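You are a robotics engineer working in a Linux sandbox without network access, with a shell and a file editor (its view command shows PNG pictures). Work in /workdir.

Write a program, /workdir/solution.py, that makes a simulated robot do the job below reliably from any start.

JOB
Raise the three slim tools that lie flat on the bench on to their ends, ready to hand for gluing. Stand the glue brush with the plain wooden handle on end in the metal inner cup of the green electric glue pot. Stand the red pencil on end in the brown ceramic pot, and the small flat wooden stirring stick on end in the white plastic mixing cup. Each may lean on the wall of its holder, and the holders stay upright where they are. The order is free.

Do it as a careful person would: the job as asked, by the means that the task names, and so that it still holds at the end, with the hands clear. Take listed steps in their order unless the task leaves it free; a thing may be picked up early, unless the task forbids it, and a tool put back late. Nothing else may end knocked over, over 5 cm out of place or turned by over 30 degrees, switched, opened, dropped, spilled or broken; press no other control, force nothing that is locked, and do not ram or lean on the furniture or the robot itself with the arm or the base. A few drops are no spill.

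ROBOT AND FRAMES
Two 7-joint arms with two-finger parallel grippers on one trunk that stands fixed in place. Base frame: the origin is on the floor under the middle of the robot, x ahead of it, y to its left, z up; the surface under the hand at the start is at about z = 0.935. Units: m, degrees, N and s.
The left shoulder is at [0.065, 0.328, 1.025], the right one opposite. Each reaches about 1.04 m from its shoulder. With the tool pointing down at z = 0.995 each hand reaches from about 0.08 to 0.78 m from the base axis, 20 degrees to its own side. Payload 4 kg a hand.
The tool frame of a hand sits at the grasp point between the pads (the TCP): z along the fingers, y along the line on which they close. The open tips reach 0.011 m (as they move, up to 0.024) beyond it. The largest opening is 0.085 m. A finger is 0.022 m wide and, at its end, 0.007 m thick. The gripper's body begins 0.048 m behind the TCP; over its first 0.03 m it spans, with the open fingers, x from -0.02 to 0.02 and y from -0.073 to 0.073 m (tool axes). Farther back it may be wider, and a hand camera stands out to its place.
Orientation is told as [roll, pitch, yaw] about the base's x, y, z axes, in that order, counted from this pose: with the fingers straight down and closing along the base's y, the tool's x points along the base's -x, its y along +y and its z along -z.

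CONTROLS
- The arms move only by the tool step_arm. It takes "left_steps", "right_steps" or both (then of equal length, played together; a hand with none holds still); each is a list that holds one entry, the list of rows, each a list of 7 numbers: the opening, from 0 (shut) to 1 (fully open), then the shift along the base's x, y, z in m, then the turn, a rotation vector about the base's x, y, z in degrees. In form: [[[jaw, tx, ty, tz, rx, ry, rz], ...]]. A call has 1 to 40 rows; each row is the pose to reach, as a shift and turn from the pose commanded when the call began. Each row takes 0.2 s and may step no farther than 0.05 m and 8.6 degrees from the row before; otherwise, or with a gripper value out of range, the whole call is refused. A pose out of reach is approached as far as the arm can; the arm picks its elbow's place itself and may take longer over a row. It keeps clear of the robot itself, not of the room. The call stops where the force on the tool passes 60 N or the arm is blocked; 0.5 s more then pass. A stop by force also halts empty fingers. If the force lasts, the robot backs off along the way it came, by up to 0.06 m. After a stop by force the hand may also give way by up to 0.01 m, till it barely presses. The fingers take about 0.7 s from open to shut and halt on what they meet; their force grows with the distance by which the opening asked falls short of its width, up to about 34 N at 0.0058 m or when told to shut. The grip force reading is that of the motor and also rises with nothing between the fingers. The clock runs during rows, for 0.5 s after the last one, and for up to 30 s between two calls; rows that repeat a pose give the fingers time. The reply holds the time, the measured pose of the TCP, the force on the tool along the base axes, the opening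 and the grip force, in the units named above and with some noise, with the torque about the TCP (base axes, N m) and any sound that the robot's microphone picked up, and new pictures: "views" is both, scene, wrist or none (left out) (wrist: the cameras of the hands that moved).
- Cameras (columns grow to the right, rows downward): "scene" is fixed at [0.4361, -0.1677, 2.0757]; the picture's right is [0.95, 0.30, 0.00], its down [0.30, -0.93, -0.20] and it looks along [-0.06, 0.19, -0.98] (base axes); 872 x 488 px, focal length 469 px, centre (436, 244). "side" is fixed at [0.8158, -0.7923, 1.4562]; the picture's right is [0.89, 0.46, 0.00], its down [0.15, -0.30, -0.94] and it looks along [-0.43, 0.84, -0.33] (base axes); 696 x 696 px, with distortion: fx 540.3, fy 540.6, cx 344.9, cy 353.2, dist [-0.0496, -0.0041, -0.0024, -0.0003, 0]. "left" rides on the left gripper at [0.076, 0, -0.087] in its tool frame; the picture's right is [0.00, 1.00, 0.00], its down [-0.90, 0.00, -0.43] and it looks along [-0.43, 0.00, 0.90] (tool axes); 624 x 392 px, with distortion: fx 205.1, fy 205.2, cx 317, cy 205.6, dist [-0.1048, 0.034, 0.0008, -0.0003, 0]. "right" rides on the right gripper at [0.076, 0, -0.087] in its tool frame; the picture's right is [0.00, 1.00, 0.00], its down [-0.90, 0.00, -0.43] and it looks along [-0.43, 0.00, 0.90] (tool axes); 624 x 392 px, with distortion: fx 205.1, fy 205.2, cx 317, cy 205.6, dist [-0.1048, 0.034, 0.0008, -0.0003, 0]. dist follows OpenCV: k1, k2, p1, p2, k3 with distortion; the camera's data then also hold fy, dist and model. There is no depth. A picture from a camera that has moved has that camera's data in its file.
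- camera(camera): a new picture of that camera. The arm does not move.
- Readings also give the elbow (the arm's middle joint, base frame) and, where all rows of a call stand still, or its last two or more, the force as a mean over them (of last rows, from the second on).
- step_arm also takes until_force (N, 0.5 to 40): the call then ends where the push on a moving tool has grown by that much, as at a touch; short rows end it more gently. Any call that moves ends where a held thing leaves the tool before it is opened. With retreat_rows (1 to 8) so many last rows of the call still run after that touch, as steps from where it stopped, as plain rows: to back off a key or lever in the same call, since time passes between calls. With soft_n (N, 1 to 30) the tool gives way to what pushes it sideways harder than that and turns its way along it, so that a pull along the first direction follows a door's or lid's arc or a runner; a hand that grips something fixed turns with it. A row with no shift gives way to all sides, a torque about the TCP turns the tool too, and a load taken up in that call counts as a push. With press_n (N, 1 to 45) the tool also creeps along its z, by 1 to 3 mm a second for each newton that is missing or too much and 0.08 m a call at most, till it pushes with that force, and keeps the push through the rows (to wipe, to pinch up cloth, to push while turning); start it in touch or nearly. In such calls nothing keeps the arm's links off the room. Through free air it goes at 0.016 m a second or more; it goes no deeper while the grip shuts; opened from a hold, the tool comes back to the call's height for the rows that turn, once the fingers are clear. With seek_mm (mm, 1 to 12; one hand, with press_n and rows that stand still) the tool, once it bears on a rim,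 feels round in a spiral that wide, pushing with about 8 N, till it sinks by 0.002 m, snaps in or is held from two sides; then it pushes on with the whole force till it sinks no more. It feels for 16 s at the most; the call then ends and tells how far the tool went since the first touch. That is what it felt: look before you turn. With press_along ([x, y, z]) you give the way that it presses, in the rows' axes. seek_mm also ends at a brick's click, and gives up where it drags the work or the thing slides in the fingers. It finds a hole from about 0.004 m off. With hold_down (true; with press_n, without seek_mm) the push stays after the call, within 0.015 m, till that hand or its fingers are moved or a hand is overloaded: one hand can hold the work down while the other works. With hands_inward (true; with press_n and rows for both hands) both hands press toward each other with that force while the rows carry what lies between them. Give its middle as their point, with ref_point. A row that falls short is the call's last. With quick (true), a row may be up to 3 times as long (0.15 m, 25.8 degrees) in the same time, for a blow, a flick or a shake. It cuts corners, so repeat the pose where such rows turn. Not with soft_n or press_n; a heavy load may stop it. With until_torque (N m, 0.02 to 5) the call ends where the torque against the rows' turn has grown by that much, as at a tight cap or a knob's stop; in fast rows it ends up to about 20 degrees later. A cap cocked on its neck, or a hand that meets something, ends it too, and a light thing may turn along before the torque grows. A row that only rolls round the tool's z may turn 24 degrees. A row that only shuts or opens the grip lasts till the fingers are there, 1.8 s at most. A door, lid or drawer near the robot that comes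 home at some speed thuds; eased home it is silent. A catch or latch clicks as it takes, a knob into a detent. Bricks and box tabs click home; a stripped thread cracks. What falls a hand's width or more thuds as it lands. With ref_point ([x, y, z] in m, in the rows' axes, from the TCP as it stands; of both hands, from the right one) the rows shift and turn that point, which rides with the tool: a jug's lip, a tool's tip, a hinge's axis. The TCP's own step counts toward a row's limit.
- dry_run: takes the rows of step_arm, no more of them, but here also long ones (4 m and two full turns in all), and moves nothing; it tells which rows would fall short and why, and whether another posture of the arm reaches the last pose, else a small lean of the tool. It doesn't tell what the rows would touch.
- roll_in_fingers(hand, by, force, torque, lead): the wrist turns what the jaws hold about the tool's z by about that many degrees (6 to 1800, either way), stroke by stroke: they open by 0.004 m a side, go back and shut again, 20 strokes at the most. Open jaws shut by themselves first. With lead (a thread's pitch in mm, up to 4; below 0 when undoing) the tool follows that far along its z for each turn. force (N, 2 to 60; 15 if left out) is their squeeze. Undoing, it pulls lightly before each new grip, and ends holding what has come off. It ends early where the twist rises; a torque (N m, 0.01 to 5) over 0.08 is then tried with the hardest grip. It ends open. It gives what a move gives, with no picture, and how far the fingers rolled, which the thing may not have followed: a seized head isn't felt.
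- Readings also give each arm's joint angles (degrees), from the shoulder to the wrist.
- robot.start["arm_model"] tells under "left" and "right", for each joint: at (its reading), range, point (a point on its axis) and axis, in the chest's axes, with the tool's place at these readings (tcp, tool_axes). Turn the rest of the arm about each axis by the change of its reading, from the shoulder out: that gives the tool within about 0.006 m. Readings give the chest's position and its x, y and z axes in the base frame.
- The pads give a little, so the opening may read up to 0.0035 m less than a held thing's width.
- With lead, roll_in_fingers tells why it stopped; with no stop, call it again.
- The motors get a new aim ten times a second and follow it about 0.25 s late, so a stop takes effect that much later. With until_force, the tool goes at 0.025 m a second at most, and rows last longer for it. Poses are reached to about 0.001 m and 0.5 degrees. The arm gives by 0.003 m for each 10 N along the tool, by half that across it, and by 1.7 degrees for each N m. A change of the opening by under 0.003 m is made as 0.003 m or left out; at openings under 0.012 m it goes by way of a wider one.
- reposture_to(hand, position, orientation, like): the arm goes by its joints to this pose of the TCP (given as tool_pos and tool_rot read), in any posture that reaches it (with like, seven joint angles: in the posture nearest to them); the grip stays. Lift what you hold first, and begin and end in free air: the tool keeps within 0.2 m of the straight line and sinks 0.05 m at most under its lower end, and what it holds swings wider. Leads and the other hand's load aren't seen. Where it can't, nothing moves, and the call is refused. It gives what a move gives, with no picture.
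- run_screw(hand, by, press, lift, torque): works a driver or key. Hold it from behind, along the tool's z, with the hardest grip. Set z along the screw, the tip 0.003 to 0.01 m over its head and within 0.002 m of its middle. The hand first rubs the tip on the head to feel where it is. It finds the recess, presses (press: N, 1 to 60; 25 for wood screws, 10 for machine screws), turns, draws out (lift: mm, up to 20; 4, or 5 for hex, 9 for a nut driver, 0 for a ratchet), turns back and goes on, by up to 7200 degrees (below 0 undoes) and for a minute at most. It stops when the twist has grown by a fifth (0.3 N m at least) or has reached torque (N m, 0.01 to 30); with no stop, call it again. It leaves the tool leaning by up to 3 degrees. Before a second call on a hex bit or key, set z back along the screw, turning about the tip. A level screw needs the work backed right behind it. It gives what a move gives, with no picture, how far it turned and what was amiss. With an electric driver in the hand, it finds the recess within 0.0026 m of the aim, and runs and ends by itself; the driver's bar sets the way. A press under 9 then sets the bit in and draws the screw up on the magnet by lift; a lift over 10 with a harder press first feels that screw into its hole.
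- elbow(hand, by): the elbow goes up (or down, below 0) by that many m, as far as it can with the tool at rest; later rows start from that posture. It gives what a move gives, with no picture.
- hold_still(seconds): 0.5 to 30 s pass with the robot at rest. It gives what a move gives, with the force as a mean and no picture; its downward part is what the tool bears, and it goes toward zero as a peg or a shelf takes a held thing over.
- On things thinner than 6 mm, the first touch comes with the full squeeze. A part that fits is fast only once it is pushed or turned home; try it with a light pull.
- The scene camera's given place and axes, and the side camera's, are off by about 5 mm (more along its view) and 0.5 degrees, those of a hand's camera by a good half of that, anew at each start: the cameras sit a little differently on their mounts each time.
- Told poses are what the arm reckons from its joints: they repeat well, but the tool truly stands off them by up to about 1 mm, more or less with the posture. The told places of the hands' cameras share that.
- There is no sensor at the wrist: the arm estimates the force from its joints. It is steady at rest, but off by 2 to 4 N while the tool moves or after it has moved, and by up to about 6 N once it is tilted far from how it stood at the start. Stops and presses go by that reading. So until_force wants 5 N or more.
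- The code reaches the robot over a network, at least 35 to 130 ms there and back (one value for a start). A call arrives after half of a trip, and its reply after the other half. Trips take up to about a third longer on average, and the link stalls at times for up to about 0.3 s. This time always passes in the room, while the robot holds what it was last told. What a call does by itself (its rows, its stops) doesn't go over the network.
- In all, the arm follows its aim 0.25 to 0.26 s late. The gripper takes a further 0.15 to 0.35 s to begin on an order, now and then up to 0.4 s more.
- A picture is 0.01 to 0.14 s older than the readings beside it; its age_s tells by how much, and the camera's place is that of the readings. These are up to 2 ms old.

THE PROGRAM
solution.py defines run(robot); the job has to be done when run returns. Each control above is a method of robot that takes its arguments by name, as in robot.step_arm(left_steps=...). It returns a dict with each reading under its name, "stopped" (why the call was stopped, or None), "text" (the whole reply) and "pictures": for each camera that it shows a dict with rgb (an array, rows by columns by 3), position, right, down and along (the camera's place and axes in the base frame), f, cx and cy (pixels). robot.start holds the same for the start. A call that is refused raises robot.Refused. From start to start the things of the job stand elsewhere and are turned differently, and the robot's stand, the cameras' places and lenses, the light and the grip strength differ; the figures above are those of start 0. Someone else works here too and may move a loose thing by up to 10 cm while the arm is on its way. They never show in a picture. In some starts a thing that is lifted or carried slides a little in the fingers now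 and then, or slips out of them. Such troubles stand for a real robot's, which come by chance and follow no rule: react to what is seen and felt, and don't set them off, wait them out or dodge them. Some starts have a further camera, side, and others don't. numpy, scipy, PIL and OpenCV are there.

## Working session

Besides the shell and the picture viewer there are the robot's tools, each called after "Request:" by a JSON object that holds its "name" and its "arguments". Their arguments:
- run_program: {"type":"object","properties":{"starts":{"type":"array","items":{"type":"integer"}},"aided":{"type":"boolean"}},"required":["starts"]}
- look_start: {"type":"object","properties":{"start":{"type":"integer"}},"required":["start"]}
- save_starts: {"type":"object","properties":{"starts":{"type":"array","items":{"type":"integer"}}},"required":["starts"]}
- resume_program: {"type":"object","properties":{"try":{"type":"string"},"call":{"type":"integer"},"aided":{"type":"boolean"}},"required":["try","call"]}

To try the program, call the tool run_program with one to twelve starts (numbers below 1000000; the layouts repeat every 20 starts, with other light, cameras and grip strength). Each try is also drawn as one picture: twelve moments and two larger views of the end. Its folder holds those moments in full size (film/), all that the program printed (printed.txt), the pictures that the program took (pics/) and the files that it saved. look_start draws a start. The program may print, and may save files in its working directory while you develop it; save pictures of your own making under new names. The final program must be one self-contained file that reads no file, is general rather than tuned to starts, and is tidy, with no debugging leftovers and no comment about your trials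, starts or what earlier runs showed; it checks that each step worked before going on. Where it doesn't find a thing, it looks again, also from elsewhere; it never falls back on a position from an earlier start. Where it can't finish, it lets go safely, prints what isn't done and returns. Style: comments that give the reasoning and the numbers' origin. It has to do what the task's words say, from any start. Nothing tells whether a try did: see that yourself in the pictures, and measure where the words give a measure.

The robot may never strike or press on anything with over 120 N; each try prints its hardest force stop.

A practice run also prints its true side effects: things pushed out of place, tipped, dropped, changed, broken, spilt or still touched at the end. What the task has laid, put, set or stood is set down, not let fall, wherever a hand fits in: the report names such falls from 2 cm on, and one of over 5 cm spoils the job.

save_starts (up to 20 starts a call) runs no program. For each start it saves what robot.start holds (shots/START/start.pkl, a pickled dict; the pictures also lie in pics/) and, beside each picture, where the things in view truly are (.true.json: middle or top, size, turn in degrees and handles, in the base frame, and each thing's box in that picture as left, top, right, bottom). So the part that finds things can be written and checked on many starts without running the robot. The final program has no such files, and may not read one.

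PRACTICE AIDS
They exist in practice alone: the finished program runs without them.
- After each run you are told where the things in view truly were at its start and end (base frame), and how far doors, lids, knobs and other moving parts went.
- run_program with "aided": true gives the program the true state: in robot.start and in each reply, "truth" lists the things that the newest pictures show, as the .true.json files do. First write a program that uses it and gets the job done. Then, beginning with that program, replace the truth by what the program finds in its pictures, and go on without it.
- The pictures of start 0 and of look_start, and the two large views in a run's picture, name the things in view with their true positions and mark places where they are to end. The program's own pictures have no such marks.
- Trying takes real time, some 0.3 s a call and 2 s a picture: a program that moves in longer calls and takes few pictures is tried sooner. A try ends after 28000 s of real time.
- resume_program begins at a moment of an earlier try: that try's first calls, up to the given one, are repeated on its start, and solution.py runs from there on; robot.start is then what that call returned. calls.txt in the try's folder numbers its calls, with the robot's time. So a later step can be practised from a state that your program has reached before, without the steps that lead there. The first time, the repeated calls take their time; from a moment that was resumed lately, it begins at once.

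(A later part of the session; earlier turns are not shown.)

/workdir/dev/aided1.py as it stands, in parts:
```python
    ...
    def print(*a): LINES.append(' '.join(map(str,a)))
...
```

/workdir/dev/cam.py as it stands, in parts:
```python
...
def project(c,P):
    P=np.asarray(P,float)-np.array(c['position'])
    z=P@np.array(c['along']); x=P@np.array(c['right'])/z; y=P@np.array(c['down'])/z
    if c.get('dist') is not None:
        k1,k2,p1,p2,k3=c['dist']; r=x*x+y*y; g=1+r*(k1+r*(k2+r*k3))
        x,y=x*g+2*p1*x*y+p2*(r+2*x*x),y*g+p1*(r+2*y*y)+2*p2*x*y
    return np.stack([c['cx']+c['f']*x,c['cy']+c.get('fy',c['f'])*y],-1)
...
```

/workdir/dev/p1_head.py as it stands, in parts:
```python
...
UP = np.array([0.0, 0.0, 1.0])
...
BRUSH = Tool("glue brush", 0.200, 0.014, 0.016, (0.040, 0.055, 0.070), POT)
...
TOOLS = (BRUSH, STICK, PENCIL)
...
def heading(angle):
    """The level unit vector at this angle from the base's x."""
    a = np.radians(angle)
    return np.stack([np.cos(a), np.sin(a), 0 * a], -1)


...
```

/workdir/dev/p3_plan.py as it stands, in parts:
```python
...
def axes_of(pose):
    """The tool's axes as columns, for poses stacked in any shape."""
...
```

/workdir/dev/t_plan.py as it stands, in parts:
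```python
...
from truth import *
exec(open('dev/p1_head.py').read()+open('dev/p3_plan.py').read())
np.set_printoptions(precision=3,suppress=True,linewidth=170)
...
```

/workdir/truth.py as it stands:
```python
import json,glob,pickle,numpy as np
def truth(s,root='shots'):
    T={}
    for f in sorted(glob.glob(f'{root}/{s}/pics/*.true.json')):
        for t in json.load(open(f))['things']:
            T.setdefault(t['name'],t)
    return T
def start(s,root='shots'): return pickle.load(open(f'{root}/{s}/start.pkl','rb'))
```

Request:
{"name": "run_program", "arguments": {"starts": [1,2,3,4,5,6,7,8], "aided": true}}

```text
start 1: the program ran to its end; ended at 118 s after 70 calls; force stops 0; side effects: none; picture: runs/006_start1/film.png
truly, at the start (base frame, m): glue brush middle [0.3, 0.233, 0.943], turned -90.0 degrees; glue pot liner middle [0.725, 0.15, 1.056], turned -90.0 degrees; stirring stick middle [0.339, -0.058, 0.938], turned -154.0 degrees; mixing cup middle [0.266, 0.103, 0.978], turned 83.0 degrees; pencil middle [0.262, -0.362, 0.939], turned 68.0 degrees; brush jar middle [0.28, -0.206, 0.977], turned -3.0 degrees; kitchen scale tare button middle [0.534, 0.425, 0.954], slid to -0.0 (shut 0.0, open 0.002); white keytop middle [0.6, -0.335, 0.956], turned -90.0 degrees; white keytop middle [0.6, -0.37, 0.956], turned -90.0 degrees; white keytop middle [0.6, -0.3, 0.956], turned -90.0 degrees; white keytop middle [0.6, -0.405, 0.956], turned -90.0 degrees; white keytop middle [0.6, -0.44, 0.956], turned -90.0 degrees; white keytop middle [0.6, -0.475, 0.956], turned -90.0 degrees; keytop rack middle [0.597, -0.44, 0.95], turned -90.0 degrees; white keytop middle [0.6, -0.51, 0.956], turned -90.0 degrees; white keytop middle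 [0.6, -0.545, 0.956], turned -90.0 degrees
truly, at the end (base frame, m): glue brush middle [0.718, 0.109, 1.087], turned 51.0 degrees; glue pot liner middle [0.725, 0.15, 1.056], turned -90.0 degrees; stirring stick middle [0.264, 0.124, 1.006], turned 97.0 degrees; mixing cup middle [0.266, 0.103, 0.978], turned 83.0 degrees; pencil middle [0.281, -0.184, 1.024], turned 90.0 degrees; brush jar middle [0.28, -0.206, 0.977], turned -3.0 degrees; kitchen scale tare button middle [0.534, 0.425, 0.954], slid to -0.0 (shut 0.0, open 0.002); white keytop middle [0.6, -0.475, 0.956], turned -90.0 degrees; white keytop middle [0.6, -0.44, 0.956], turned -90.0 degrees; white keytop middle [0.6, -0.51, 0.956], turned -90.0 degrees; white keytop middle [0.6, -0.405, 0.956], turned -90.0 degrees; white keytop middle [0.6, -0.545, 0.956], turned -90.0 degrees; white keytop middle [0.6, -0.37, 0.956], turned -90.0 degrees; polishing rag middle [0.362, 0.745, 0.938], its own corners [[0.251, 0.832, 0.938], [0.278, 0.635, 0.941], [0.473, 0.661, 0.939], [0.449, 0.855, 0.938]], 100% lying open; white keytop middle [0.6, -0.58, 0.956], turned -90.0 degrees; white keytop middle [0.6, -0.335, 0.956], turned -90.0 degrees
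truly, parts that move: kitchen scale tare button slides from 0 (shut) to 2 (open) mm: -0 at the start, -0 to -0 on the way, -0 at the end; glue pot switch turns from -14 (shut) to 14 (open) degrees: -14 at the start, -14 to -14 on the way, -14 at the end; dial turns from 0 (shut) to 355 (open) degrees: 0 at the start, 0 to 0 on the way, 0 at the end; liner thermometer needle turns from 0 (shut) to 270 (open) degrees: 0 at the start, 0 to 0 on the way, 0 at the end

start 2: the program ran to its end; ended at 96 s after 62 calls; force stops 0; side effects: none; picture: runs/006_start2/film.png
truly, at the start (base frame, m): glue brush middle [0.25, 0.283, 0.943], turned -90.0 degrees; glue pot liner middle [0.675, 0.2, 1.056], turned -90.0 degrees; stirring stick middle [0.224, 0.119, 0.938], turned 107.0 degrees; mixing cup middle [0.353, 0.192, 0.978], turned 165.0 degrees; pencil middle [0.278, -0.037, 0.939], turned -1.0 degrees; brush jar middle [0.353, 0.04, 0.977], turned -96.0 degrees; white keytop middle [0.55, -0.355, 0.956], turned -90.0 degrees; white keytop middle [0.55, -0.32, 0.956], turned -90.0 degrees; white keytop middle [0.55, -0.285, 0.956], turned -90.0 degrees; white keytop middle [0.55, -0.39, 0.956], turned -90.0 degrees; white keytop middle [0.55, -0.25, 0.956], turned -90.0 degrees; white keytop middle [0.55, -0.425, 0.956], turned -90.0 degrees; kitchen scale tare button middle [0.484, 0.475, 0.954], slid to -0.0 (shut 0.0, open 0.002); keytop rack middle [0.547, -0.39, 0.95], turned -90.0 degrees; white keytop middle [0.55, -0.46, 0.956], turned -90.0 degrees; white keytop middle [0.55, -0.495, 0.956], turned -90.0 degrees
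truly, at the end (base frame, m): glue brush middle [0.307, 0.256, 0.943], turned -89.0 degrees; glue pot liner middle [0.675, 0.2, 1.056], turned -90.0 degrees; stirring stick middle [0.372, 0.201, 1.006], turned 24.0 degrees; mixing cup middle [0.353, 0.192, 0.978], turned 165.0 degrees; pencil middle [0.348, 0.058, 1.014], turned -75.0 degrees; brush jar middle [0.353, 0.04, 0.977], turned -96.0 degrees; kitchen scale tare button middle [0.484, 0.475, 0.954], slid to -0.0 (shut 0.0, open 0.002); white keytop middle [0.55, -0.46, 0.956], turned -90.0 degrees; white keytop middle [0.55, -0.425, 0.956], turned -90.0 degrees; white keytop middle [0.55, -0.495, 0.956], turned -90.0 degrees; white keytop middle [0.55, -0.39, 0.956], turned -90.0 degrees; white keytop middle [0.55, -0.53, 0.956], turned -90.0 degrees; white keytop middle [0.55, -0.355, 0.956], turned -90.0 degrees; white keytop middle [0.55, -0.32, 0.956], turned -90.0 degrees; keytop rack middle [0.547, -0.39, 0.95], turned -90.0 degrees; white keytop middle [0.55, -0.285, 0.956], turned -90.0 degrees
truly, parts that move: kitchen scale tare button slides from 0 (shut) to 2 (open) mm: -0 at the start, -0 to -0 on the way, -0 at the end; glue pot switch turns from -14 (shut) to 14 (open) degrees: -14 at the start, -14 to -14 on the way, -14 at the end; jacket thermometer needle turns from 0 (shut) to 270 (open) degrees: 0 at the start, 0 to 0 on the way, 0 at the end

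start 3: the program ran to its end; ended at 122 s after 70 calls; force stops 0; side effects: none; picture: runs/006_start3/film.png
truly, at the start (base frame, m): glue brush middle [0.3, 0.233, 0.943], turned -90.0 degrees; glue pot liner middle [0.725, 0.15, 1.056], turned -90.0 degrees; stirring stick middle [0.286, 0.04, 0.938], turned -104.0 degrees; mixing cup middle [0.402, 0.127, 0.978], turned 82.0 degrees; pencil middle [0.412, -0.244, 0.939], turned 9.0 degrees; brush jar middle [0.336, -0.133, 0.977], turned -101.0 degrees; kitchen scale tare button middle [0.534, 0.425, 0.954], slid to -0.0 (shut 0.0, open 0.002); white keytop middle [0.6, -0.335, 0.956], turned -90.0 degrees; white keytop middle [0.6, -0.37, 0.956], turned -90.0 degrees; white keytop middle [0.6, -0.3, 0.956], turned -90.0 degrees; white keytop middle [0.6, -0.405, 0.956], turned -90.0 degrees; white keytop middle [0.6, -0.44, 0.956], turned -90.0 degrees; white keytop middle [0.6, -0.475, 0.956], turned -90.0 degrees; keytop rack middle [0.597, -0.44, 0.95], turned -90.0 degrees; white keytop middle [0.6, -0.51, 0.956], turned -90.0 degrees; white keytop middle [0.6, -0.545, 0.956], turned -90.0 degrees
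truly, at the end (base frame, m): glue brush middle [0.718, 0.109, 1.087], turned 50.0 degrees; glue pot liner middle [0.725, 0.15, 1.056], turned -90.0 degrees; stirring stick middle [0.428, 0.146, 1.018], turned 36.0 degrees; mixing cup middle [0.403, 0.128, 0.978], turned 81.0 degrees; pencil middle [0.329, -0.112, 1.024], turned -71.0 degrees; brush jar middle [0.336, -0.133, 0.977], turned -101.0 degrees; kitchen scale tare button middle [0.534, 0.425, 0.954], slid to -0.0 (shut 0.0, open 0.002); white keytop middle [0.6, -0.475, 0.956], turned -90.0 degrees; white keytop middle [0.6, -0.44, 0.956], turned -90.0 degrees; white keytop middle [0.6, -0.51, 0.956], turned -90.0 degrees; white keytop middle [0.6, -0.405, 0.956], turned -90.0 degrees; white keytop middle [0.6, -0.545, 0.956], turned -90.0 degrees; white keytop middle [0.6, -0.37, 0.956], turned -90.0 degrees; polishing rag middle [0.362, 0.745, 0.938], its own corners [[0.251, 0.832, 0.938], [0.278, 0.635, 0.941], [0.473, 0.661, 0.939], [0.449, 0.855, 0.938]], 100% lying open; white keytop middle [0.6, -0.58, 0.956], turned -90.0 degrees; white keytop middle [0.6, -0.335, 0.956], turned -90.0 degrees
truly, parts that move: kitchen scale tare button slides from 0 (shut) to 2 (open) mm: -0 at the start, -0 to -0 on the way, -0 at the end; glue pot switch turns from -14 (shut) to 14 (open) degrees: -14 at the start, -14 to -14 on the way, -14 at the end; dial turns from 0 (shut) to 355 (open) degrees: 0 at the start, 0 to 0 on the way, 0 at the end; liner thermometer needle turns from 0 (shut) to 270 (open) degrees: 0 at the start, 0 to 0 on the way, 0 at the end; jacket thermometer needle turns from 0 (shut) to 270 (open) degrees: 0 at the start, 0 to 0 on the way, 0 at the end

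start 4: the program ran to its end; ended at 120 s after 71 calls; force stops 0; side effects: none; picture: runs/006_start4/film.png
truly, at the start (base frame, m): glue brush middle [0.35, 0.183, 0.943], turned -90.0 degrees; glue pot liner middle [0.775, 0.1, 1.056], turned -90.0 degrees; stirring stick middle [0.321, 0.075, 0.938], turned -68.0 degrees; mixing cup middle [0.466, -0.03, 0.978], turned -27.0 degrees; pencil middle [0.351, -0.245, 0.939], turned -134.0 degrees; brush jar middle [0.436, -0.134, 0.977], turned -87.0 degrees; kitchen scale tare button middle [0.584, 0.375, 0.954], slid to -0.0 (shut 0.0, open 0.002); white keytop middle [0.65, -0.35, 0.956], turned -90.0 degrees; white keytop middle [0.65, -0.385, 0.956], turned -90.0 degrees; white keytop middle [0.65, -0.42, 0.956], turned -90.0 degrees; white keytop middle [0.65, -0.455, 0.956], turned -90.0 degrees; white keytop middle [0.65, -0.49, 0.956], turned -90.0 degrees; kitchen scale middle [0.67, 0.43, 0.944], turned -90.0 degrees; white keytop middle [0.65, -0.525, 0.956], turned -90.0 degrees; keytop rack middle [0.647, -0.49, 0.95], turned -90.0 degrees; key lead middle [0.682, -0.262, 0.944], turned -90.0 degrees
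truly, at the end (base frame, m): glue brush middle [0.782, 0.059, 1.086], turned 77.0 degrees; glue pot liner middle [0.775, 0.1, 1.056], turned -90.0 degrees; stirring stick middle [0.487, -0.034, 1.006], turned -13.0 degrees; mixing cup middle [0.466, -0.03, 0.978], turned -27.0 degrees; pencil middle [0.445, -0.113, 1.023], turned 68.0 degrees; brush jar middle [0.436, -0.134, 0.977], turned -87.0 degrees; polishing rag middle [0.412, 0.695, 0.938], its own corners [[0.301, 0.782, 0.938], [0.328, 0.585, 0.941], [0.523, 0.611, 0.939], [0.499, 0.805, 0.938]], 100% lying open; kitchen scale tare button middle [0.584, 0.375, 0.954], slid to -0.0 (shut 0.0, open 0.002); white keytop middle [0.65, -0.455, 0.956], turned -90.0 degrees; white keytop middle [0.65, -0.49, 0.956], turned -90.0 degrees; white keytop middle [0.65, -0.42, 0.956], turned -90.0 degrees; white keytop middle [0.65, -0.525, 0.956], turned -90.0 degrees; white keytop middle [0.65, -0.385, 0.956], turned -90.0 degrees; white keytop middle [0.65, -0.56, 0.956], turned -90.0 degrees; white keytop middle [0.65, -0.35, 0.956], turned -90.0 degrees; sanding block middle [0.6, 0.63, 0.95], turned -10.0 degrees
truly, parts that move: kitchen scale tare button slides from 0 (shut) to 2 (open) mm: -0 at the start, -0 to -0 on the way, -0 at the end; glue pot switch turns from -14 (shut) to 14 (open) degrees: -14 at the start, -14 to -14 on the way, -14 at the end; dial turns from 0 (shut) to 355 (open) degrees: 0 at the start, 0 to 0 on the way, 0 at the end; liner thermometer needle turns from 0 (shut) to 270 (open) degrees: 0 at the start, 0 to 0 on the way, 0 at the end; jacket thermometer needle turns from 0 (shut) to 270 (open) degrees: 0 at the start, 0 to 0 on the way, 0 at the end

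start 5: the program ran to its end; ended at 95 s after 60 calls; force stops 0; side effects: none; picture: runs/006_start5/film.png
truly, at the start (base frame, m): glue brush middle [0.35, 0.233, 0.943], turned -90.0 degrees; glue pot liner middle [0.775, 0.15, 1.056], turned -90.0 degrees; stirring stick middle [0.344, -0.119, 0.938], turned 90.0 degrees; mixing cup middle [0.438, 0.138, 0.978], turned -134.0 degrees; pencil middle [0.413, -0.12, 0.939], turned -105.0 degrees; brush jar middle [0.442, -0.259, 0.977], turned -148.0 degrees; kitchen scale tare button middle [0.584, 0.425, 0.954], slid to -0.0 (shut 0.0, open 0.002); white keytop middle [0.65, -0.335, 0.956], turned -90.0 degrees; white keytop middle [0.65, -0.37, 0.956], turned -90.0 degrees; white keytop middle [0.65, -0.3, 0.956], turned -90.0 degrees; white keytop middle [0.65, -0.405, 0.956], turned -90.0 degrees; white keytop middle [0.65, -0.44, 0.956], turned -90.0 degrees; white keytop middle [0.65, -0.475, 0.956], turned -90.0 degrees; keytop rack middle [0.647, -0.44, 0.95], turned -90.0 degrees; white keytop middle [0.65, -0.51, 0.956], turned -90.0 degrees; white keytop middle [0.65, -0.545, 0.956], turned -90.0 degrees
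truly, at the end (base frame, m): glue brush middle [0.411, 0.296, 0.943], turned 87.0 degrees; glue pot liner middle [0.775, 0.15, 1.056], turned -90.0 degrees; stirring stick middle [0.439, 0.169, 1.018], turned 89.0 degrees; mixing cup middle [0.438, 0.138, 0.978], turned -134.0 degrees; pencil middle [0.459, -0.275, 1.023], turned -40.0 degrees; brush jar middle [0.442, -0.259, 0.977], turned -148.0 degrees; kitchen scale tare button middle [0.584, 0.425, 0.954], slid to -0.0 (shut 0.0, open 0.002); polishing rag middle [0.412, 0.745, 0.938], its own corners [[0.301, 0.832, 0.938], [0.328, 0.635, 0.941], [0.523, 0.661, 0.939], [0.499, 0.855, 0.938]], 100% lying open; white keytop middle [0.65, -0.475, 0.956], turned -90.0 degrees; white keytop middle [0.65, -0.44, 0.956], turned -90.0 degrees; white keytop middle [0.65, -0.51, 0.956], turned -90.0 degrees; white keytop middle [0.65, -0.405, 0.956], turned -90.0 degrees; white keytop middle [0.65, -0.545, 0.956], turned -90.0 degrees; white keytop middle [0.65, -0.37, 0.956], turned -90.0 degrees; white keytop middle [0.65, -0.58, 0.956], turned -90.0 degrees; white keytop middle [0.65, -0.335, 0.956], turned -90.0 degrees
truly, parts that move: kitchen scale tare button slides from 0 (shut) to 2 (open) mm: -0 at the start, -0 to -0 on the way, -0 at the end; glue pot switch turns from -14 (shut) to 14 (open) degrees: -14 at the start, -14 to -14 on the way, -14 at the end; jacket thermometer needle turns from 0 (shut) to 270 (open) degrees: 0 at the start, 0 to 0 on the way, 0 at the end

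start 6: the program ran to its end; ended at 107 s after 64 calls; force stops 0; side effects: none; picture: runs/006_start6/film.png
truly, at the start (base frame, m): glue brush middle [0.35, 0.183, 0.943], turned -90.0 degrees; glue pot liner middle [0.775, 0.1, 1.056], turned -90.0 degrees; stirring stick middle [0.347, 0.067, 0.938], turned 80.0 degrees; mixing cup middle [0.466, 0.09, 0.978], turned 71.0 degrees; pencil middle [0.419, -0.364, 0.939], turned -20.0 degrees; brush jar middle [0.322, -0.28, 0.977], turned -92.0 degrees; kitchen scale tare button middle [0.584, 0.375, 0.954], slid to -0.0 (shut 0.0, open 0.002); white keytop middle [0.65, -0.35, 0.956], turned -90.0 degrees; white keytop middle [0.65, -0.385, 0.956], turned -90.0 degrees; white keytop middle [0.65, -0.42, 0.956], turned -90.0 degrees; white keytop middle [0.65, -0.455, 0.956], turned -90.0 degrees; white keytop middle [0.65, -0.49, 0.956], turned -90.0 degrees; white keytop middle [0.65, -0.525, 0.956], turned -90.0 degrees; kitchen scale middle [0.67, 0.43, 0.944], turned -90.0 degrees; keytop rack middle [0.647, -0.49, 0.95], turned -90.0 degrees; key lead middle [0.682, -0.262, 0.944], turned -90.0 degrees
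truly, at the end (base frame, m): glue brush middle [0.752, 0.103, 1.066], turned 104.0 degrees; glue pot liner middle [0.776, 0.099, 1.056], turned -91.0 degrees; stirring stick middle [0.371, 0.064, 0.938], turned 89.0 degrees; mixing cup middle [0.466, 0.09, 0.978], turned 71.0 degrees; pencil middle [0.319, -0.262, 1.015], turned -80.0 degrees; brush jar middle [0.322, -0.28, 0.977], turned -92.0 degrees; polishing rag middle [0.412, 0.695, 0.938], its own corners [[0.301, 0.782, 0.938], [0.328, 0.585, 0.941], [0.523, 0.611, 0.939], [0.499, 0.805, 0.938]], 100% lying open; kitchen scale tare button middle [0.584, 0.375, 0.954], slid to -0.0 (shut 0.0, open 0.002); white keytop middle [0.65, -0.455, 0.956], turned -90.0 degrees; white keytop middle [0.65, -0.49, 0.956], turned -90.0 degrees; white keytop middle [0.65, -0.42, 0.956], turned -90.0 degrees; white keytop middle [0.65, -0.525, 0.956], turned -90.0 degrees; white keytop middle [0.65, -0.385, 0.956], turned -90.0 degrees; white keytop middle [0.65, -0.56, 0.956], turned -90.0 degrees; white keytop middle [0.65, -0.35, 0.956], turned -90.0 degrees; sanding block middle [0.6, 0.63, 0.95], turned -10.0 degrees
truly, parts that move: kitchen scale tare button slides from 0 (shut) to 2 (open) mm: -0 at the start, -0 to -0 on the way, -0 at the end; glue pot switch turns from -14 (shut) to 14 (open) degrees: -14 at the start, -14 to -14 on the way, -14 at the end; dial turns from 0 (shut) to 355 (open) degrees: 0 at the start, 0 to 0 on the way, 0 at the end; liner thermometer needle turns from 0 (shut) to 270 (open) degrees: 0 at the start, 0 to 0 on the way, 0 at the end; jacket thermometer needle turns from 0 (shut) to 270 (open) degrees: 0 at the start, 0 to 0 on the way, 0 at the end

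start 7: the program ran to its end; ended at 123 s after 70 calls; force stops 0; side effects: none; picture: runs/006_start7/film.png
truly, at the start (base frame, m): glue brush middle [0.3, 0.183, 0.943], turned -90.0 degrees; glue pot liner middle [0.725, 0.1, 1.056], turned -90.0 degrees; stirring stick middle [0.346, -0.022, 0.938], turned -10.0 degrees; mixing cup middle [0.374, 0.088, 0.978], turned -9.0 degrees; pencil middle [0.365, -0.295, 0.939], turned -76.0 degrees; brush jar middle [0.406, -0.157, 0.977], turned 89.0 degrees; kitchen scale tare button middle [0.534, 0.375, 0.954], slid to -0.0 (shut 0.0, open 0.002); white keytop middle [0.6, -0.35, 0.956], turned -90.0 degrees; white keytop middle [0.6, -0.385, 0.956], turned -90.0 degrees; white keytop middle [0.6, -0.42, 0.956], turned -90.0 degrees; white keytop middle [0.6, -0.455, 0.956], turned -90.0 degrees; white keytop middle [0.6, -0.49, 0.956], turned -90.0 degrees; kitchen scale middle [0.62, 0.43, 0.944], turned -90.0 degrees; key lead middle [0.632, -0.262, 0.944], turned -90.0 degrees; white keytop middle [0.6, -0.525, 0.956], turned -90.0 degrees; keytop rack middle [0.597, -0.49, 0.95], turned -90.0 degrees
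truly, at the end (base frame, m): glue brush middle [0.718, 0.141, 1.088], turned 130.0 degrees; glue pot liner middle [0.725, 0.1, 1.056], turned -90.0 degrees; stirring stick middle [0.392, 0.099, 1.006], turned -150.0 degrees; mixing cup middle [0.374, 0.088, 0.978], turned -9.0 degrees; pencil middle [0.421, -0.168, 1.015], turned -37.0 degrees; brush jar middle [0.406, -0.157, 0.977], turned 89.0 degrees; kitchen scale tare button middle [0.534, 0.375, 0.954], slid to -0.0 (shut 0.0, open 0.002); polishing rag middle [0.362, 0.695, 0.938], its own corners [[0.251, 0.782, 0.938], [0.278, 0.585, 0.941], [0.473, 0.611, 0.939], [0.449, 0.805, 0.938]], 100% lying open; white keytop middle [0.6, -0.455, 0.956], turned -90.0 degrees; white keytop middle [0.6, -0.49, 0.956], turned -90.0 degrees; white keytop middle [0.6, -0.42, 0.956], turned -90.0 degrees; white keytop middle [0.6, -0.525, 0.956], turned -90.0 degrees; white keytop middle [0.6, -0.385, 0.956], turned -90.0 degrees; white keytop middle [0.6, -0.56, 0.956], turned -90.0 degrees; white keytop middle [0.6, -0.35, 0.956], turned -90.0 degrees; white keytop middle [0.6, -0.595, 0.956], turned -90.0 degrees
truly, parts that move: kitchen scale tare button slides from 0 (shut) to 2 (open) mm: -0 at the start, -0 to -0 on the way, -0 at the end; glue pot switch turns from -14 (shut) to 14 (open) degrees: -14 at the start, -14 to -14 on the way, -14 at the end; dial turns from 0 (shut) to 355 (open) degrees: 0 at the start, 0 to 0 on the way, 0 at the end; liner thermometer needle turns from 0 (shut) to 270 (open) degrees: 0 at the start, 0 to 0 on the way, 0 at the end

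start 8: the program ran to its end; ended at 125 s after 71 calls; force stops 0; side effects: none; picture: runs/006_start8/film.png
truly, at the start (base frame, m): glue brush middle [0.25, 0.233, 0.943], turned -90.0 degrees; glue pot liner middle [0.675, 0.15, 1.056], turned -90.0 degrees; stirring stick middle [0.261, -0.032, 0.938], turned -35.0 degrees; mixing cup middle [0.368, 0.302, 0.978], turned 172.0 degrees; pencil middle [0.329, -0.383, 0.939], turned 7.0 degrees; brush jar middle [0.268, -0.295, 0.977], turned 95.0 degrees; kitchen scale tare button middle [0.484, 0.425, 0.954], slid to -0.0 (shut 0.0, open 0.002); white keytop middle [0.55, -0.335, 0.956], turned -90.0 degrees; white keytop middle [0.55, -0.37, 0.956], turned -90.0 degrees; white keytop middle [0.55, -0.3, 0.956], turned -90.0 degrees; white keytop middle [0.55, -0.405, 0.956], turned -90.0 degrees; white keytop middle [0.55, -0.44, 0.956], turned -90.0 degrees; white keytop middle [0.55, -0.475, 0.956], turned -90.0 degrees; keytop rack middle [0.547, -0.44, 0.95], turned -90.0 degrees; white keytop middle [0.55, -0.51, 0.956], turned -90.0 degrees; kitchen scale middle [0.57, 0.48, 0.944], turned -90.0 degrees
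truly, at the end (base frame, m): glue brush middle [0.668, 0.109, 1.087], turned 49.0 degrees; glue pot liner middle [0.675, 0.15, 1.056], turned -90.0 degrees; stirring stick middle [0.495, 0.369, 0.95], turned 37.0 degrees; mixing cup middle [0.368, 0.302, 0.978], turned 172.0 degrees; pencil middle [0.277, -0.274, 1.024], turned -113.0 degrees; brush jar middle [0.268, -0.295, 0.977], turned 95.0 degrees; kitchen scale tare button middle [0.484, 0.425, 0.954], slid to -0.0 (shut 0.0, open 0.002); white keytop middle [0.55, -0.475, 0.956], turned -90.0 degrees; white keytop middle [0.55, -0.44, 0.956], turned -90.0 degrees; white keytop middle [0.55, -0.51, 0.956], turned -90.0 degrees; white keytop middle [0.55, -0.405, 0.956], turned -90.0 degrees; white keytop middle [0.55, -0.545, 0.956], turned -90.0 degrees; white keytop middle [0.55, -0.37, 0.956], turned -90.0 degrees; white keytop middle [0.55, -0.58, 0.956], turned -90.0 degrees; white keytop middle [0.55, -0.335, 0.956], turned -90.0 degrees; keytop rack middle [0.547, -0.44, 0.95], turned -90.0 degrees
truly, parts that move: kitchen scale tare button slides from 0 (shut) to 2 (open) mm: -0 at the start, -0 to -0 on the way, -0 at the end; dial turns from 0 (shut) to 355 (open) degrees: 0 at the start, 0 to 0 on the way, 0 at the end; glue pot switch turns from -14 (shut) to 14 (open) degrees: -14 at the start, -14 to -14 on the way, -14 at the end; liner thermometer needle turns from 0 (shut) to 270 (open) degrees: 0 at the start, 0 to 0 on the way, 0 at the end; jacket thermometer needle turns from 0 (shut) to 270 (open) degrees: 0 at the start, 0 to 0 on the way, 0 at the end
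```

```bash
cd /workdir; cat > dev/sum1.py <<'E'
import sys,pickle,numpy as np
exec(open('dev/p1_head.py').read()+open('dev/p3_plan.py').read())
for d in sys.argv[1:]:
    L=pickle.load(open(d+'/log.pkl','rb')); txt=open(d+'/lines.txt').read()
    print(d,[l[:40] for l in txt.split('\n') if 'MOVED' in l or 'LOST' in l or 'False' in l.replace('flip=False','').replace('| False','')])
    for t in TOOLS:
        o=[]
        for tag,n,h,pose,op,pic,T in L:
            if n!=t.name or pose is None or tag in('hover','down','open'): continue
            x=T[n]; c=1000*(np.array(x['centre'])-pose[:3])@axes_of(pose)
            if tag=='shut': o.append(f'p{pose[4]:.0f}')
            o.append(f"{tag[:2]}({c[0]:.0f},{c[1]:.0f},{c[2]:.0f})w{op*1000:.0f}t{x['tilt']}" if tag!='back' else f"end t{x['tilt']} z{x['centre'][2]}")
        print('  ',t.name[:5],*o)
E
python3 dev/sum1.py runs/006_start*
```

```text
runs/006_start1 ['reach False True [-22.7 -30.  -29.8 121.']
   glue  p15 sh(40,0,30)w13t90 li(40,0,30)w13t90 lo(41,0,29)w13t13 ov(41,0,29)w13t13 st(40,1,29)w13t13 end t13 z1.087
   stirr p-0 sh(34,-0,22)w12t0 li(35,-0,22)w12t0 lo(34,-1,20)w12t77 ov(34,-1,21)w12t77 st(34,-2,21)w12t77 end t55 z1.006
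   penci p15 sh(30,-1,33)w7t15 li(31,-0,33)w7t15 lo(31,-1,32)w7t80 ov(31,-1,32)w7t80 st(31,-1,33)w7t80 end t80 z1.024
runs/006_start2 ['LOST']
   glue  p-0 sh(127,27,16)w0t90 li(127,27,117)w0t90
   stirr p15 sh(33,-0,33)w12t0 li(33,-0,33)w12t0 lo(33,-0,33)w12t77 ov(33,-1,33)w12t77 st(32,-0,33)w12t77 end t55 z1.006
   penci p0 sh(32,0,20)w7t1 li(32,1,21)w7t1 lo(32,-0,20)w7t80 ov(31,0,21)w7t80 st(31,0,21)w7t80 end t60 z1.014
runs/006_start3 []
   glue  p15 sh(40,-0,30)w13t90 li(39,0,30)w13t90 lo(41,1,30)w13t12 ov(41,1,29)w13t12 st(40,0,30)w13t12 end t13 z1.087
   stirr p30 sh(28,0,43)w12t0 li(28,-0,44)w12t0 lo(27,-0,46)w12t81 ov(27,-0,46)w12t81 st(27,-0,46)w12t81 end t81 z1.018
   penci p0 sh(32,-0,20)w7t3 li(32,-1,21)w7t3 lo(33,-0,20)w7t80 ov(32,-0,20)w7t80 st(32,0,21)w7t80 end t79 z1.024
runs/006_start4 []
   glue  p15 sh(41,-0,30)w13t90 li(41,-0,30)w13t90 lo(41,3,30)w13t13 ov(40,3,30)w13t13 st(41,3,31)w13t13 end t16 z1.086
   stirr p30 sh(28,0,44)w12t0 li(28,1,44)w12t0 lo(28,-0,43)w12t77 ov(28,0,44)w12t77 st(28,0,44)w12t77 end t55 z1.006
   penci p15 sh(31,-0,31)w7t23 li(31,0,31)w7t23 lo(32,-1,31)w6t80 ov(31,-1,30)w6t80 st(32,1,31)w6t80 end t78 z1.023
runs/006_start5 ['reach False True [-28.1 -22.  -35.9 117.', 'LOST']
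   glue  p15 sh(98,-63,45)w0t90 li(73,-63,142)w0t90
   stirr p0 sh(35,0,22)w12t0 li(35,0,22)w12t0 lo(35,-0,22)w12t79 ov(34,-0,22)w12t79 st(35,0,22)w12t79 end t78 z1.018
   penci p-0 sh(32,-0,21)w8t0 li(32,-0,20)w8t0 lo(33,-0,21)w7t80 ov(33,-1,21)w7t80 st(33,-0,21)w7t80 end t77 z1.023
runs/006_start6 ['carry [5.99] [  0.476   0.073   1.071 -6', 'LOST']
   glue  p15 sh(40,0,30)w13t90 li(40,-0,31)w13t89 lo(39,-0,35)w13t10 ov(39,0,35)w13t10 st(39,-0,35)w13t11 end t42 z1.066
   stirr p0 sh(47,0,22)w12t0 li(47,-0,21)w12t0 lo(115,-14,173)w0t0
   penci p0 sh(32,-0,21)w8t0 li(32,-0,21)w7t0 lo(33,0,20)w7t80 ov(32,1,21)w7t80 st(32,0,20)w7t80 end t61 z1.015
runs/006_start7 ['reach False True [116.4  14.7  68.4  97.', 'repost False [  37.7  -13.8   49.6   87.']
   glue  p15 sh(40,1,30)w13t90 li(40,-0,30)w13t90 lo(40,-1,30)w13t12 ov(39,-0,30)w13t12 st(40,-0,30)w13t12 end t12 z1.088
   stirr p15 sh(32,0,33)w12t0 li(32,-0,33)w12t0 lo(33,-1,33)w12t77 ov(32,-1,32)w12t77 st(32,-1,33)w12t77 end t55 z1.006
   penci p-0 sh(32,-0,20)w8t1 li(32,0,21)w8t1 lo(32,-0,20)w8t80 ov(32,-1,20)w8t80 st(31,-1,20)w7t80 end t61 z1.015
runs/006_start8 []
   glue  p15 sh(40,-0,29)w13t90 li(40,0,30)w13t90 lo(40,1,29)w13t12 ov(40,0,29)w13t12 st(41,1,29)w13t12 end t14 z1.087
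   stirr p30 sh(-53,-2,-2)w12t1 li(-52,-1,-2)w12t1 lo(-52,-2,-2)w12t77 ov(-52,-2,-1)w12t77 st(-52,-2,-1)w12t77 end t167 z0.95
   penci p15 sh(57,0,38)w8t0 li(58,0,39)w8t0 lo(58,1,39)w8t80 ov(57,0,39)w8t80 st(57,-0,38)w8t80 end t78 z1.024
```

```bash
cd /workdir; sed -n 3,8p runs/006_start2/lines.txt | cut -c1-230; grep -A4 "^stirring" runs/006_start8/lines.txt | cut -c1-230; grep -A4 "^pencil" runs/006_start8/lines.txt | cut -c1-230;  grep -B1 -A1 -E "repost False|reach False" runs/006_start[157]/lines.txt | cut -c1-200; grep -A14 "^stirring" runs/006_start6/lines.txt | cut -c1-230 | tail -9; grep -A11 "^glue" runs/006_start6/lines.txt | cut -c1-230 | tail -4
```

```text
glue brush 49.4 left Pinch(flip=False, side=1, tilt=0, hold=0.07) [-104.763   27.898 -118.93    84.46    25.522  108.096   45.   ]
repost True [-103.8   28.5 -119.2   84.4   26.1  108.6   44. ]
reach True True [-134.9   26.6 -163.5  122.     7.3   83.8  -31.2]
  hover 14.2 None err [-0.8  0.1 -0.4] op 0.0853 F [2.2, -2.5, 0.4] | True inhand [ 70.799   0.347 116.1  ] [0.25, 0.283, 0.943] -90.0 90 [0.934, 0.952] [0.675 0.2  ]
  down 17.9 None err [ 0.1  0.1 -0.1] op 0.032 F [0.4, -1.1, 0.3] | True inhand [126.881  27.35   16.131] [0.307, 0.256, 0.943] -89.0 90 [0.932, 0.954] [0.675 0.2  ]
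  shut 20.2 None err [0.1 0.1 0. ] op 0.0 F [0.4, -1.0, 0.3] | True inhand [126.881  27.35   16.231] [0.307, 0.256, 0.943] -89.0 90 [0.932, 0.954] [0.675 0.2  ]
stirring stick 6.9 right Pinch(flip=False, side=1, tilt=30, hold=0.034) [-104.777   27.904 -118.979   84.496   25.509  108.098  135.   ]
repost True [-102.3   29.5 -119.7   84.4   26.9  109.4  132.6]
reach True True [-17.9  29.9 -69.1  92.   -2.1  79.6  96.1]
  hover 54.6 None err [0.  0.2 0. ] op 0.0851 F [-2.1, -0.2, 2.3] | True inhand [-22.142  -0.402 130.168] [0.261, -0.032, 0.938] -35.0 0 [0.935, 0.941] [0.368 0.302]
  down 58.4 None err [-0.1 -0.3  0.4] op 0.0323 F [0.1, -0.9, 0.1] | True inhand [-51.871  -7.064  -1.992] [0.332, -0.091, 0.938] -35.0 0 [0.935, 0.941] [0.368 0.302]
pencil 24.1 right Pinch(flip=True, side=1, tilt=15, hold=0.06) [-104.777   27.904 -118.979   84.496   25.509  108.098  -45.   ]
repost True [-105.6   27.3 -118.9   84.5   25.2  107.8  -44.1]
reach True True [-104.9   47.2 -142.9  121.8   35.2   86.   -36.7]
  hover 96.7 None err [ 0.1  0.4 -0.3] op 0.0851 F [-0.3, 0.4, -0.8] | True inhand [ 32.408   0.829 135.072] [0.329, -0.383, 0.939] 7.0 0 [0.935, 0.943] [ 0.268 -0.295]
  down 100.6 None err [ 0.8  0.3 -0.4] op 0.0319 F [0.8, -0.9, -0.1] | True inhand [57.553  0.253 38.064] [0.329, -0.383, 0.939] 7.0 0 [0.935, 0.943] [ 0.268 -0.295]
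runs/006_start1/lines.txt-glue brush 15.9 left Pinch(flip=False, side=1, tilt=15, hold=0.04) None
runs/006_start1/lines.txt:reach False True [-22.7 -30.  -29.8 121.5 -13.8  70.3  -2.8]
runs/006_start1/lines.txt-  hover 13.9 None err [-0.5  0.  -0.2] op 0.0851 F [-0.4, -0.2, -1.4] | True inhand [ 14.49   -0.139 126.356] [0.3, 0.233, 0.943] -90.0 90 [0.934, 0.952] [0.725 0.15 ]
--
runs/006_start5/lines.txt-glue brush 9.0 left Pinch(flip=False, side=1, tilt=15, hold=0.04) None
runs/006_start5/lines.txt:reach False True [-28.1 -22.  -35.9 117.8 -12.   65.7  -3.8]
runs/006_start5/lines.txt-  hover 13.7 None err [-0.5 -0.4 -0. ] op 0.0852 F [-0.8, 1.4, 1.2] | True inhand [ 14.659  -0.923 126.521] [0.35, 0.233, 0.943] -90.0 90 [0.934, 0.952] [0.775 0.15 ]
--
runs/006_start7/lines.txt-stirring stick 3.8 right Pinch(flip=True, side=1, tilt=15, hold=0.034) None
runs/006_start7/lines.txt:reach False True [116.4  14.7  68.4  97.3  -0.9  69.6 -59.5]
runs/006_start7/lines.txt-  hover 52.4 None err [-0.1 -0.3  0.8] op 0.0851 F [0.1, -0.3, -0.4] | True inhand [  6.944  -0.366 130.473] [0.346, -0.022, 0.938] -10.0 0 [0.935, 0.941] [0.374 0.088]
--
runs/006_start7/lines.txt-pencil 7.1 right Pinch(flip=False, side=1, tilt=0, hold=0.032) [-104.778   27.893 -118.977   84.455   25.502  108.114  135.   ]
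runs/006_start7/lines.txt:repost False [  37.7  -13.8   49.6   87.2 -169.2 -101.7 -156.9]
runs/006_start7/lines.txt-reach True True [  86.    -4.4   82.2  104.7 -175.3  -76.   -81.1]
   nominal [47.  -0.  21.5]
carry [5.99] [  0.476   0.073   1.071 -60.    -77.     -0.   ] True False [ -33.8   23.5  -86.3   87.5    7.8   69.  -143. ]
  look 58.1 stopped in row 6 (left hand): the held thing left the tool; the commanded pose is now the measured one err [0. 0. 0.] op 0.0 F [0.8, -0.6, 0.6] | True inhand [114.915 -14.004 172.728] [0.371, 0.064, 0.938] 89.0 0 [0.93
LOST
pencil 7.0 right Pinch(flip=True, side=1, tilt=0, hold=0.032) [-104.811   27.917 -119.008   84.476   25.519  108.121  -45.   ]
repost True [-105.3   27.4 -118.6   84.4   25.1  107.9  -44.1]
reach True True [-69.   25.  -91.1  99.2  25.3  82.1 -46.1]
  hover 78.5 None err [ 0.3  0.1 -0.4] op 0.0853 F [0.1, 1.5, 1.6] | True inhand [ 31.346   0.034 120.21 ] [0.419, -0.364, 0.939] -20.0 0 [0.935, 0.943] [ 0.322 -0.28 ]
  down 82.5 None err [ 0.1 -0.3  0. ] op 0.0324 F [0.4, 1.4, 1.1] | True inhand [31.779 -0.447 20.555] [0.419, -0.364, 0.939] -20.0 0 [0.935, 0.943] [ 0.322 -0.28 ]
  look 26.8 None err [0.2 0.1 0.9] op 0.0128 F [-0.6, -0.7, -1.1] | True inhand [38.792 -0.025 34.742] [0.734, 0.089, 1.215] 55.0 10 [1.115, 1.314] [0.775 0.1  ]
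  over 28.4 None err [ 0.6  0.5 -0. ] op 0.0128 F [-1.6, -0.7, -0.9] | True inhand [38.651  0.007 35.254] [0.773, 0.057, 1.199] 55.0 10 [1.099, 1.299] [0.775 0.1  ]
  stand 34.3 None err [-0.3  0.4  0.5] op 0.0128 F [-1.3, 0.8, 1.7] | True inhand [38.748 -0.218 35.074] [0.772, 0.057, 1.088] 55.0 11 [0.988, 1.188] [0.776 0.099]
  open 36.5 None err [-0.  0. -0.] op 0.0404 F [-1.0, -0.3, 1.0] | True inhand [53.093 -2.816  8.932] [0.748, 0.074, 1.083] 66.0 22 [0.986, 1.179] [0.776 0.099]
```

```bash
cd /workdir; cat > dev/data.py <<'E'
import sys,glob,pickle,os; sys.path.insert(0,'/workdir'); sys.path.insert(0,'/workdir/dev')
from truth import *
def samples(starts=None,runs=(),tags=None):
    """(label, camera name, picture, truth, extra)"""
    for s in starts or []:
        S=start(s);T=truth(s)
        for c in ('scene','left','right'): yield f'{s}{c}',c,S['pictures'][c],T,None
    for d in runs:
        for tag,n,h,pose,op,pic,T in pickle.load(open(d+'/log.pkl','rb')):
            if pic is not None and (tags is None or tag in tags): yield f"{d[5:]}:{tag}:{n}",h or 'scene',pic,T,(tag,n,pose,op)
E
python3 - <<'E'
import sys; sys.path.insert(0,'dev')
from data import *; from cam import *
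exec(open('dev/p1_head.py').read())
rows=[]
for s in [1,2,5,6,8,9,13,14,16,19]:
    S=start(s);T=truth(s); r=[]
    for t in TOOLS:
        for c in ('scene','left' if T[t.name]['centre'][1]>0 else 'right'):
            a=heading(0. if t is BRUSH else T[t.name]['yaw']); n=np.cross(UP,a)
            u,v=np.meshgrid(np.arange(-.14,.14,.001),np.arange(-.04,.04,.001))
            P=np.array(T[t.name]['centre'])+u[...,None]*a+v[...,None]*n
            px=project(S['pictures'][c],P).astype(np.float32)
            r.append(np.pad(cv2.remap(S['pictures'][c]['rgb'],px[...,0],px[...,1],cv2.INTER_CUBIC),((1,1),(1,1),(0,0))))
    rows.append(np.hstack(r))
cv2.imwrite('pics/a.png',np.vstack(rows)[...,::-1])
E
```

```text
(no output)
```

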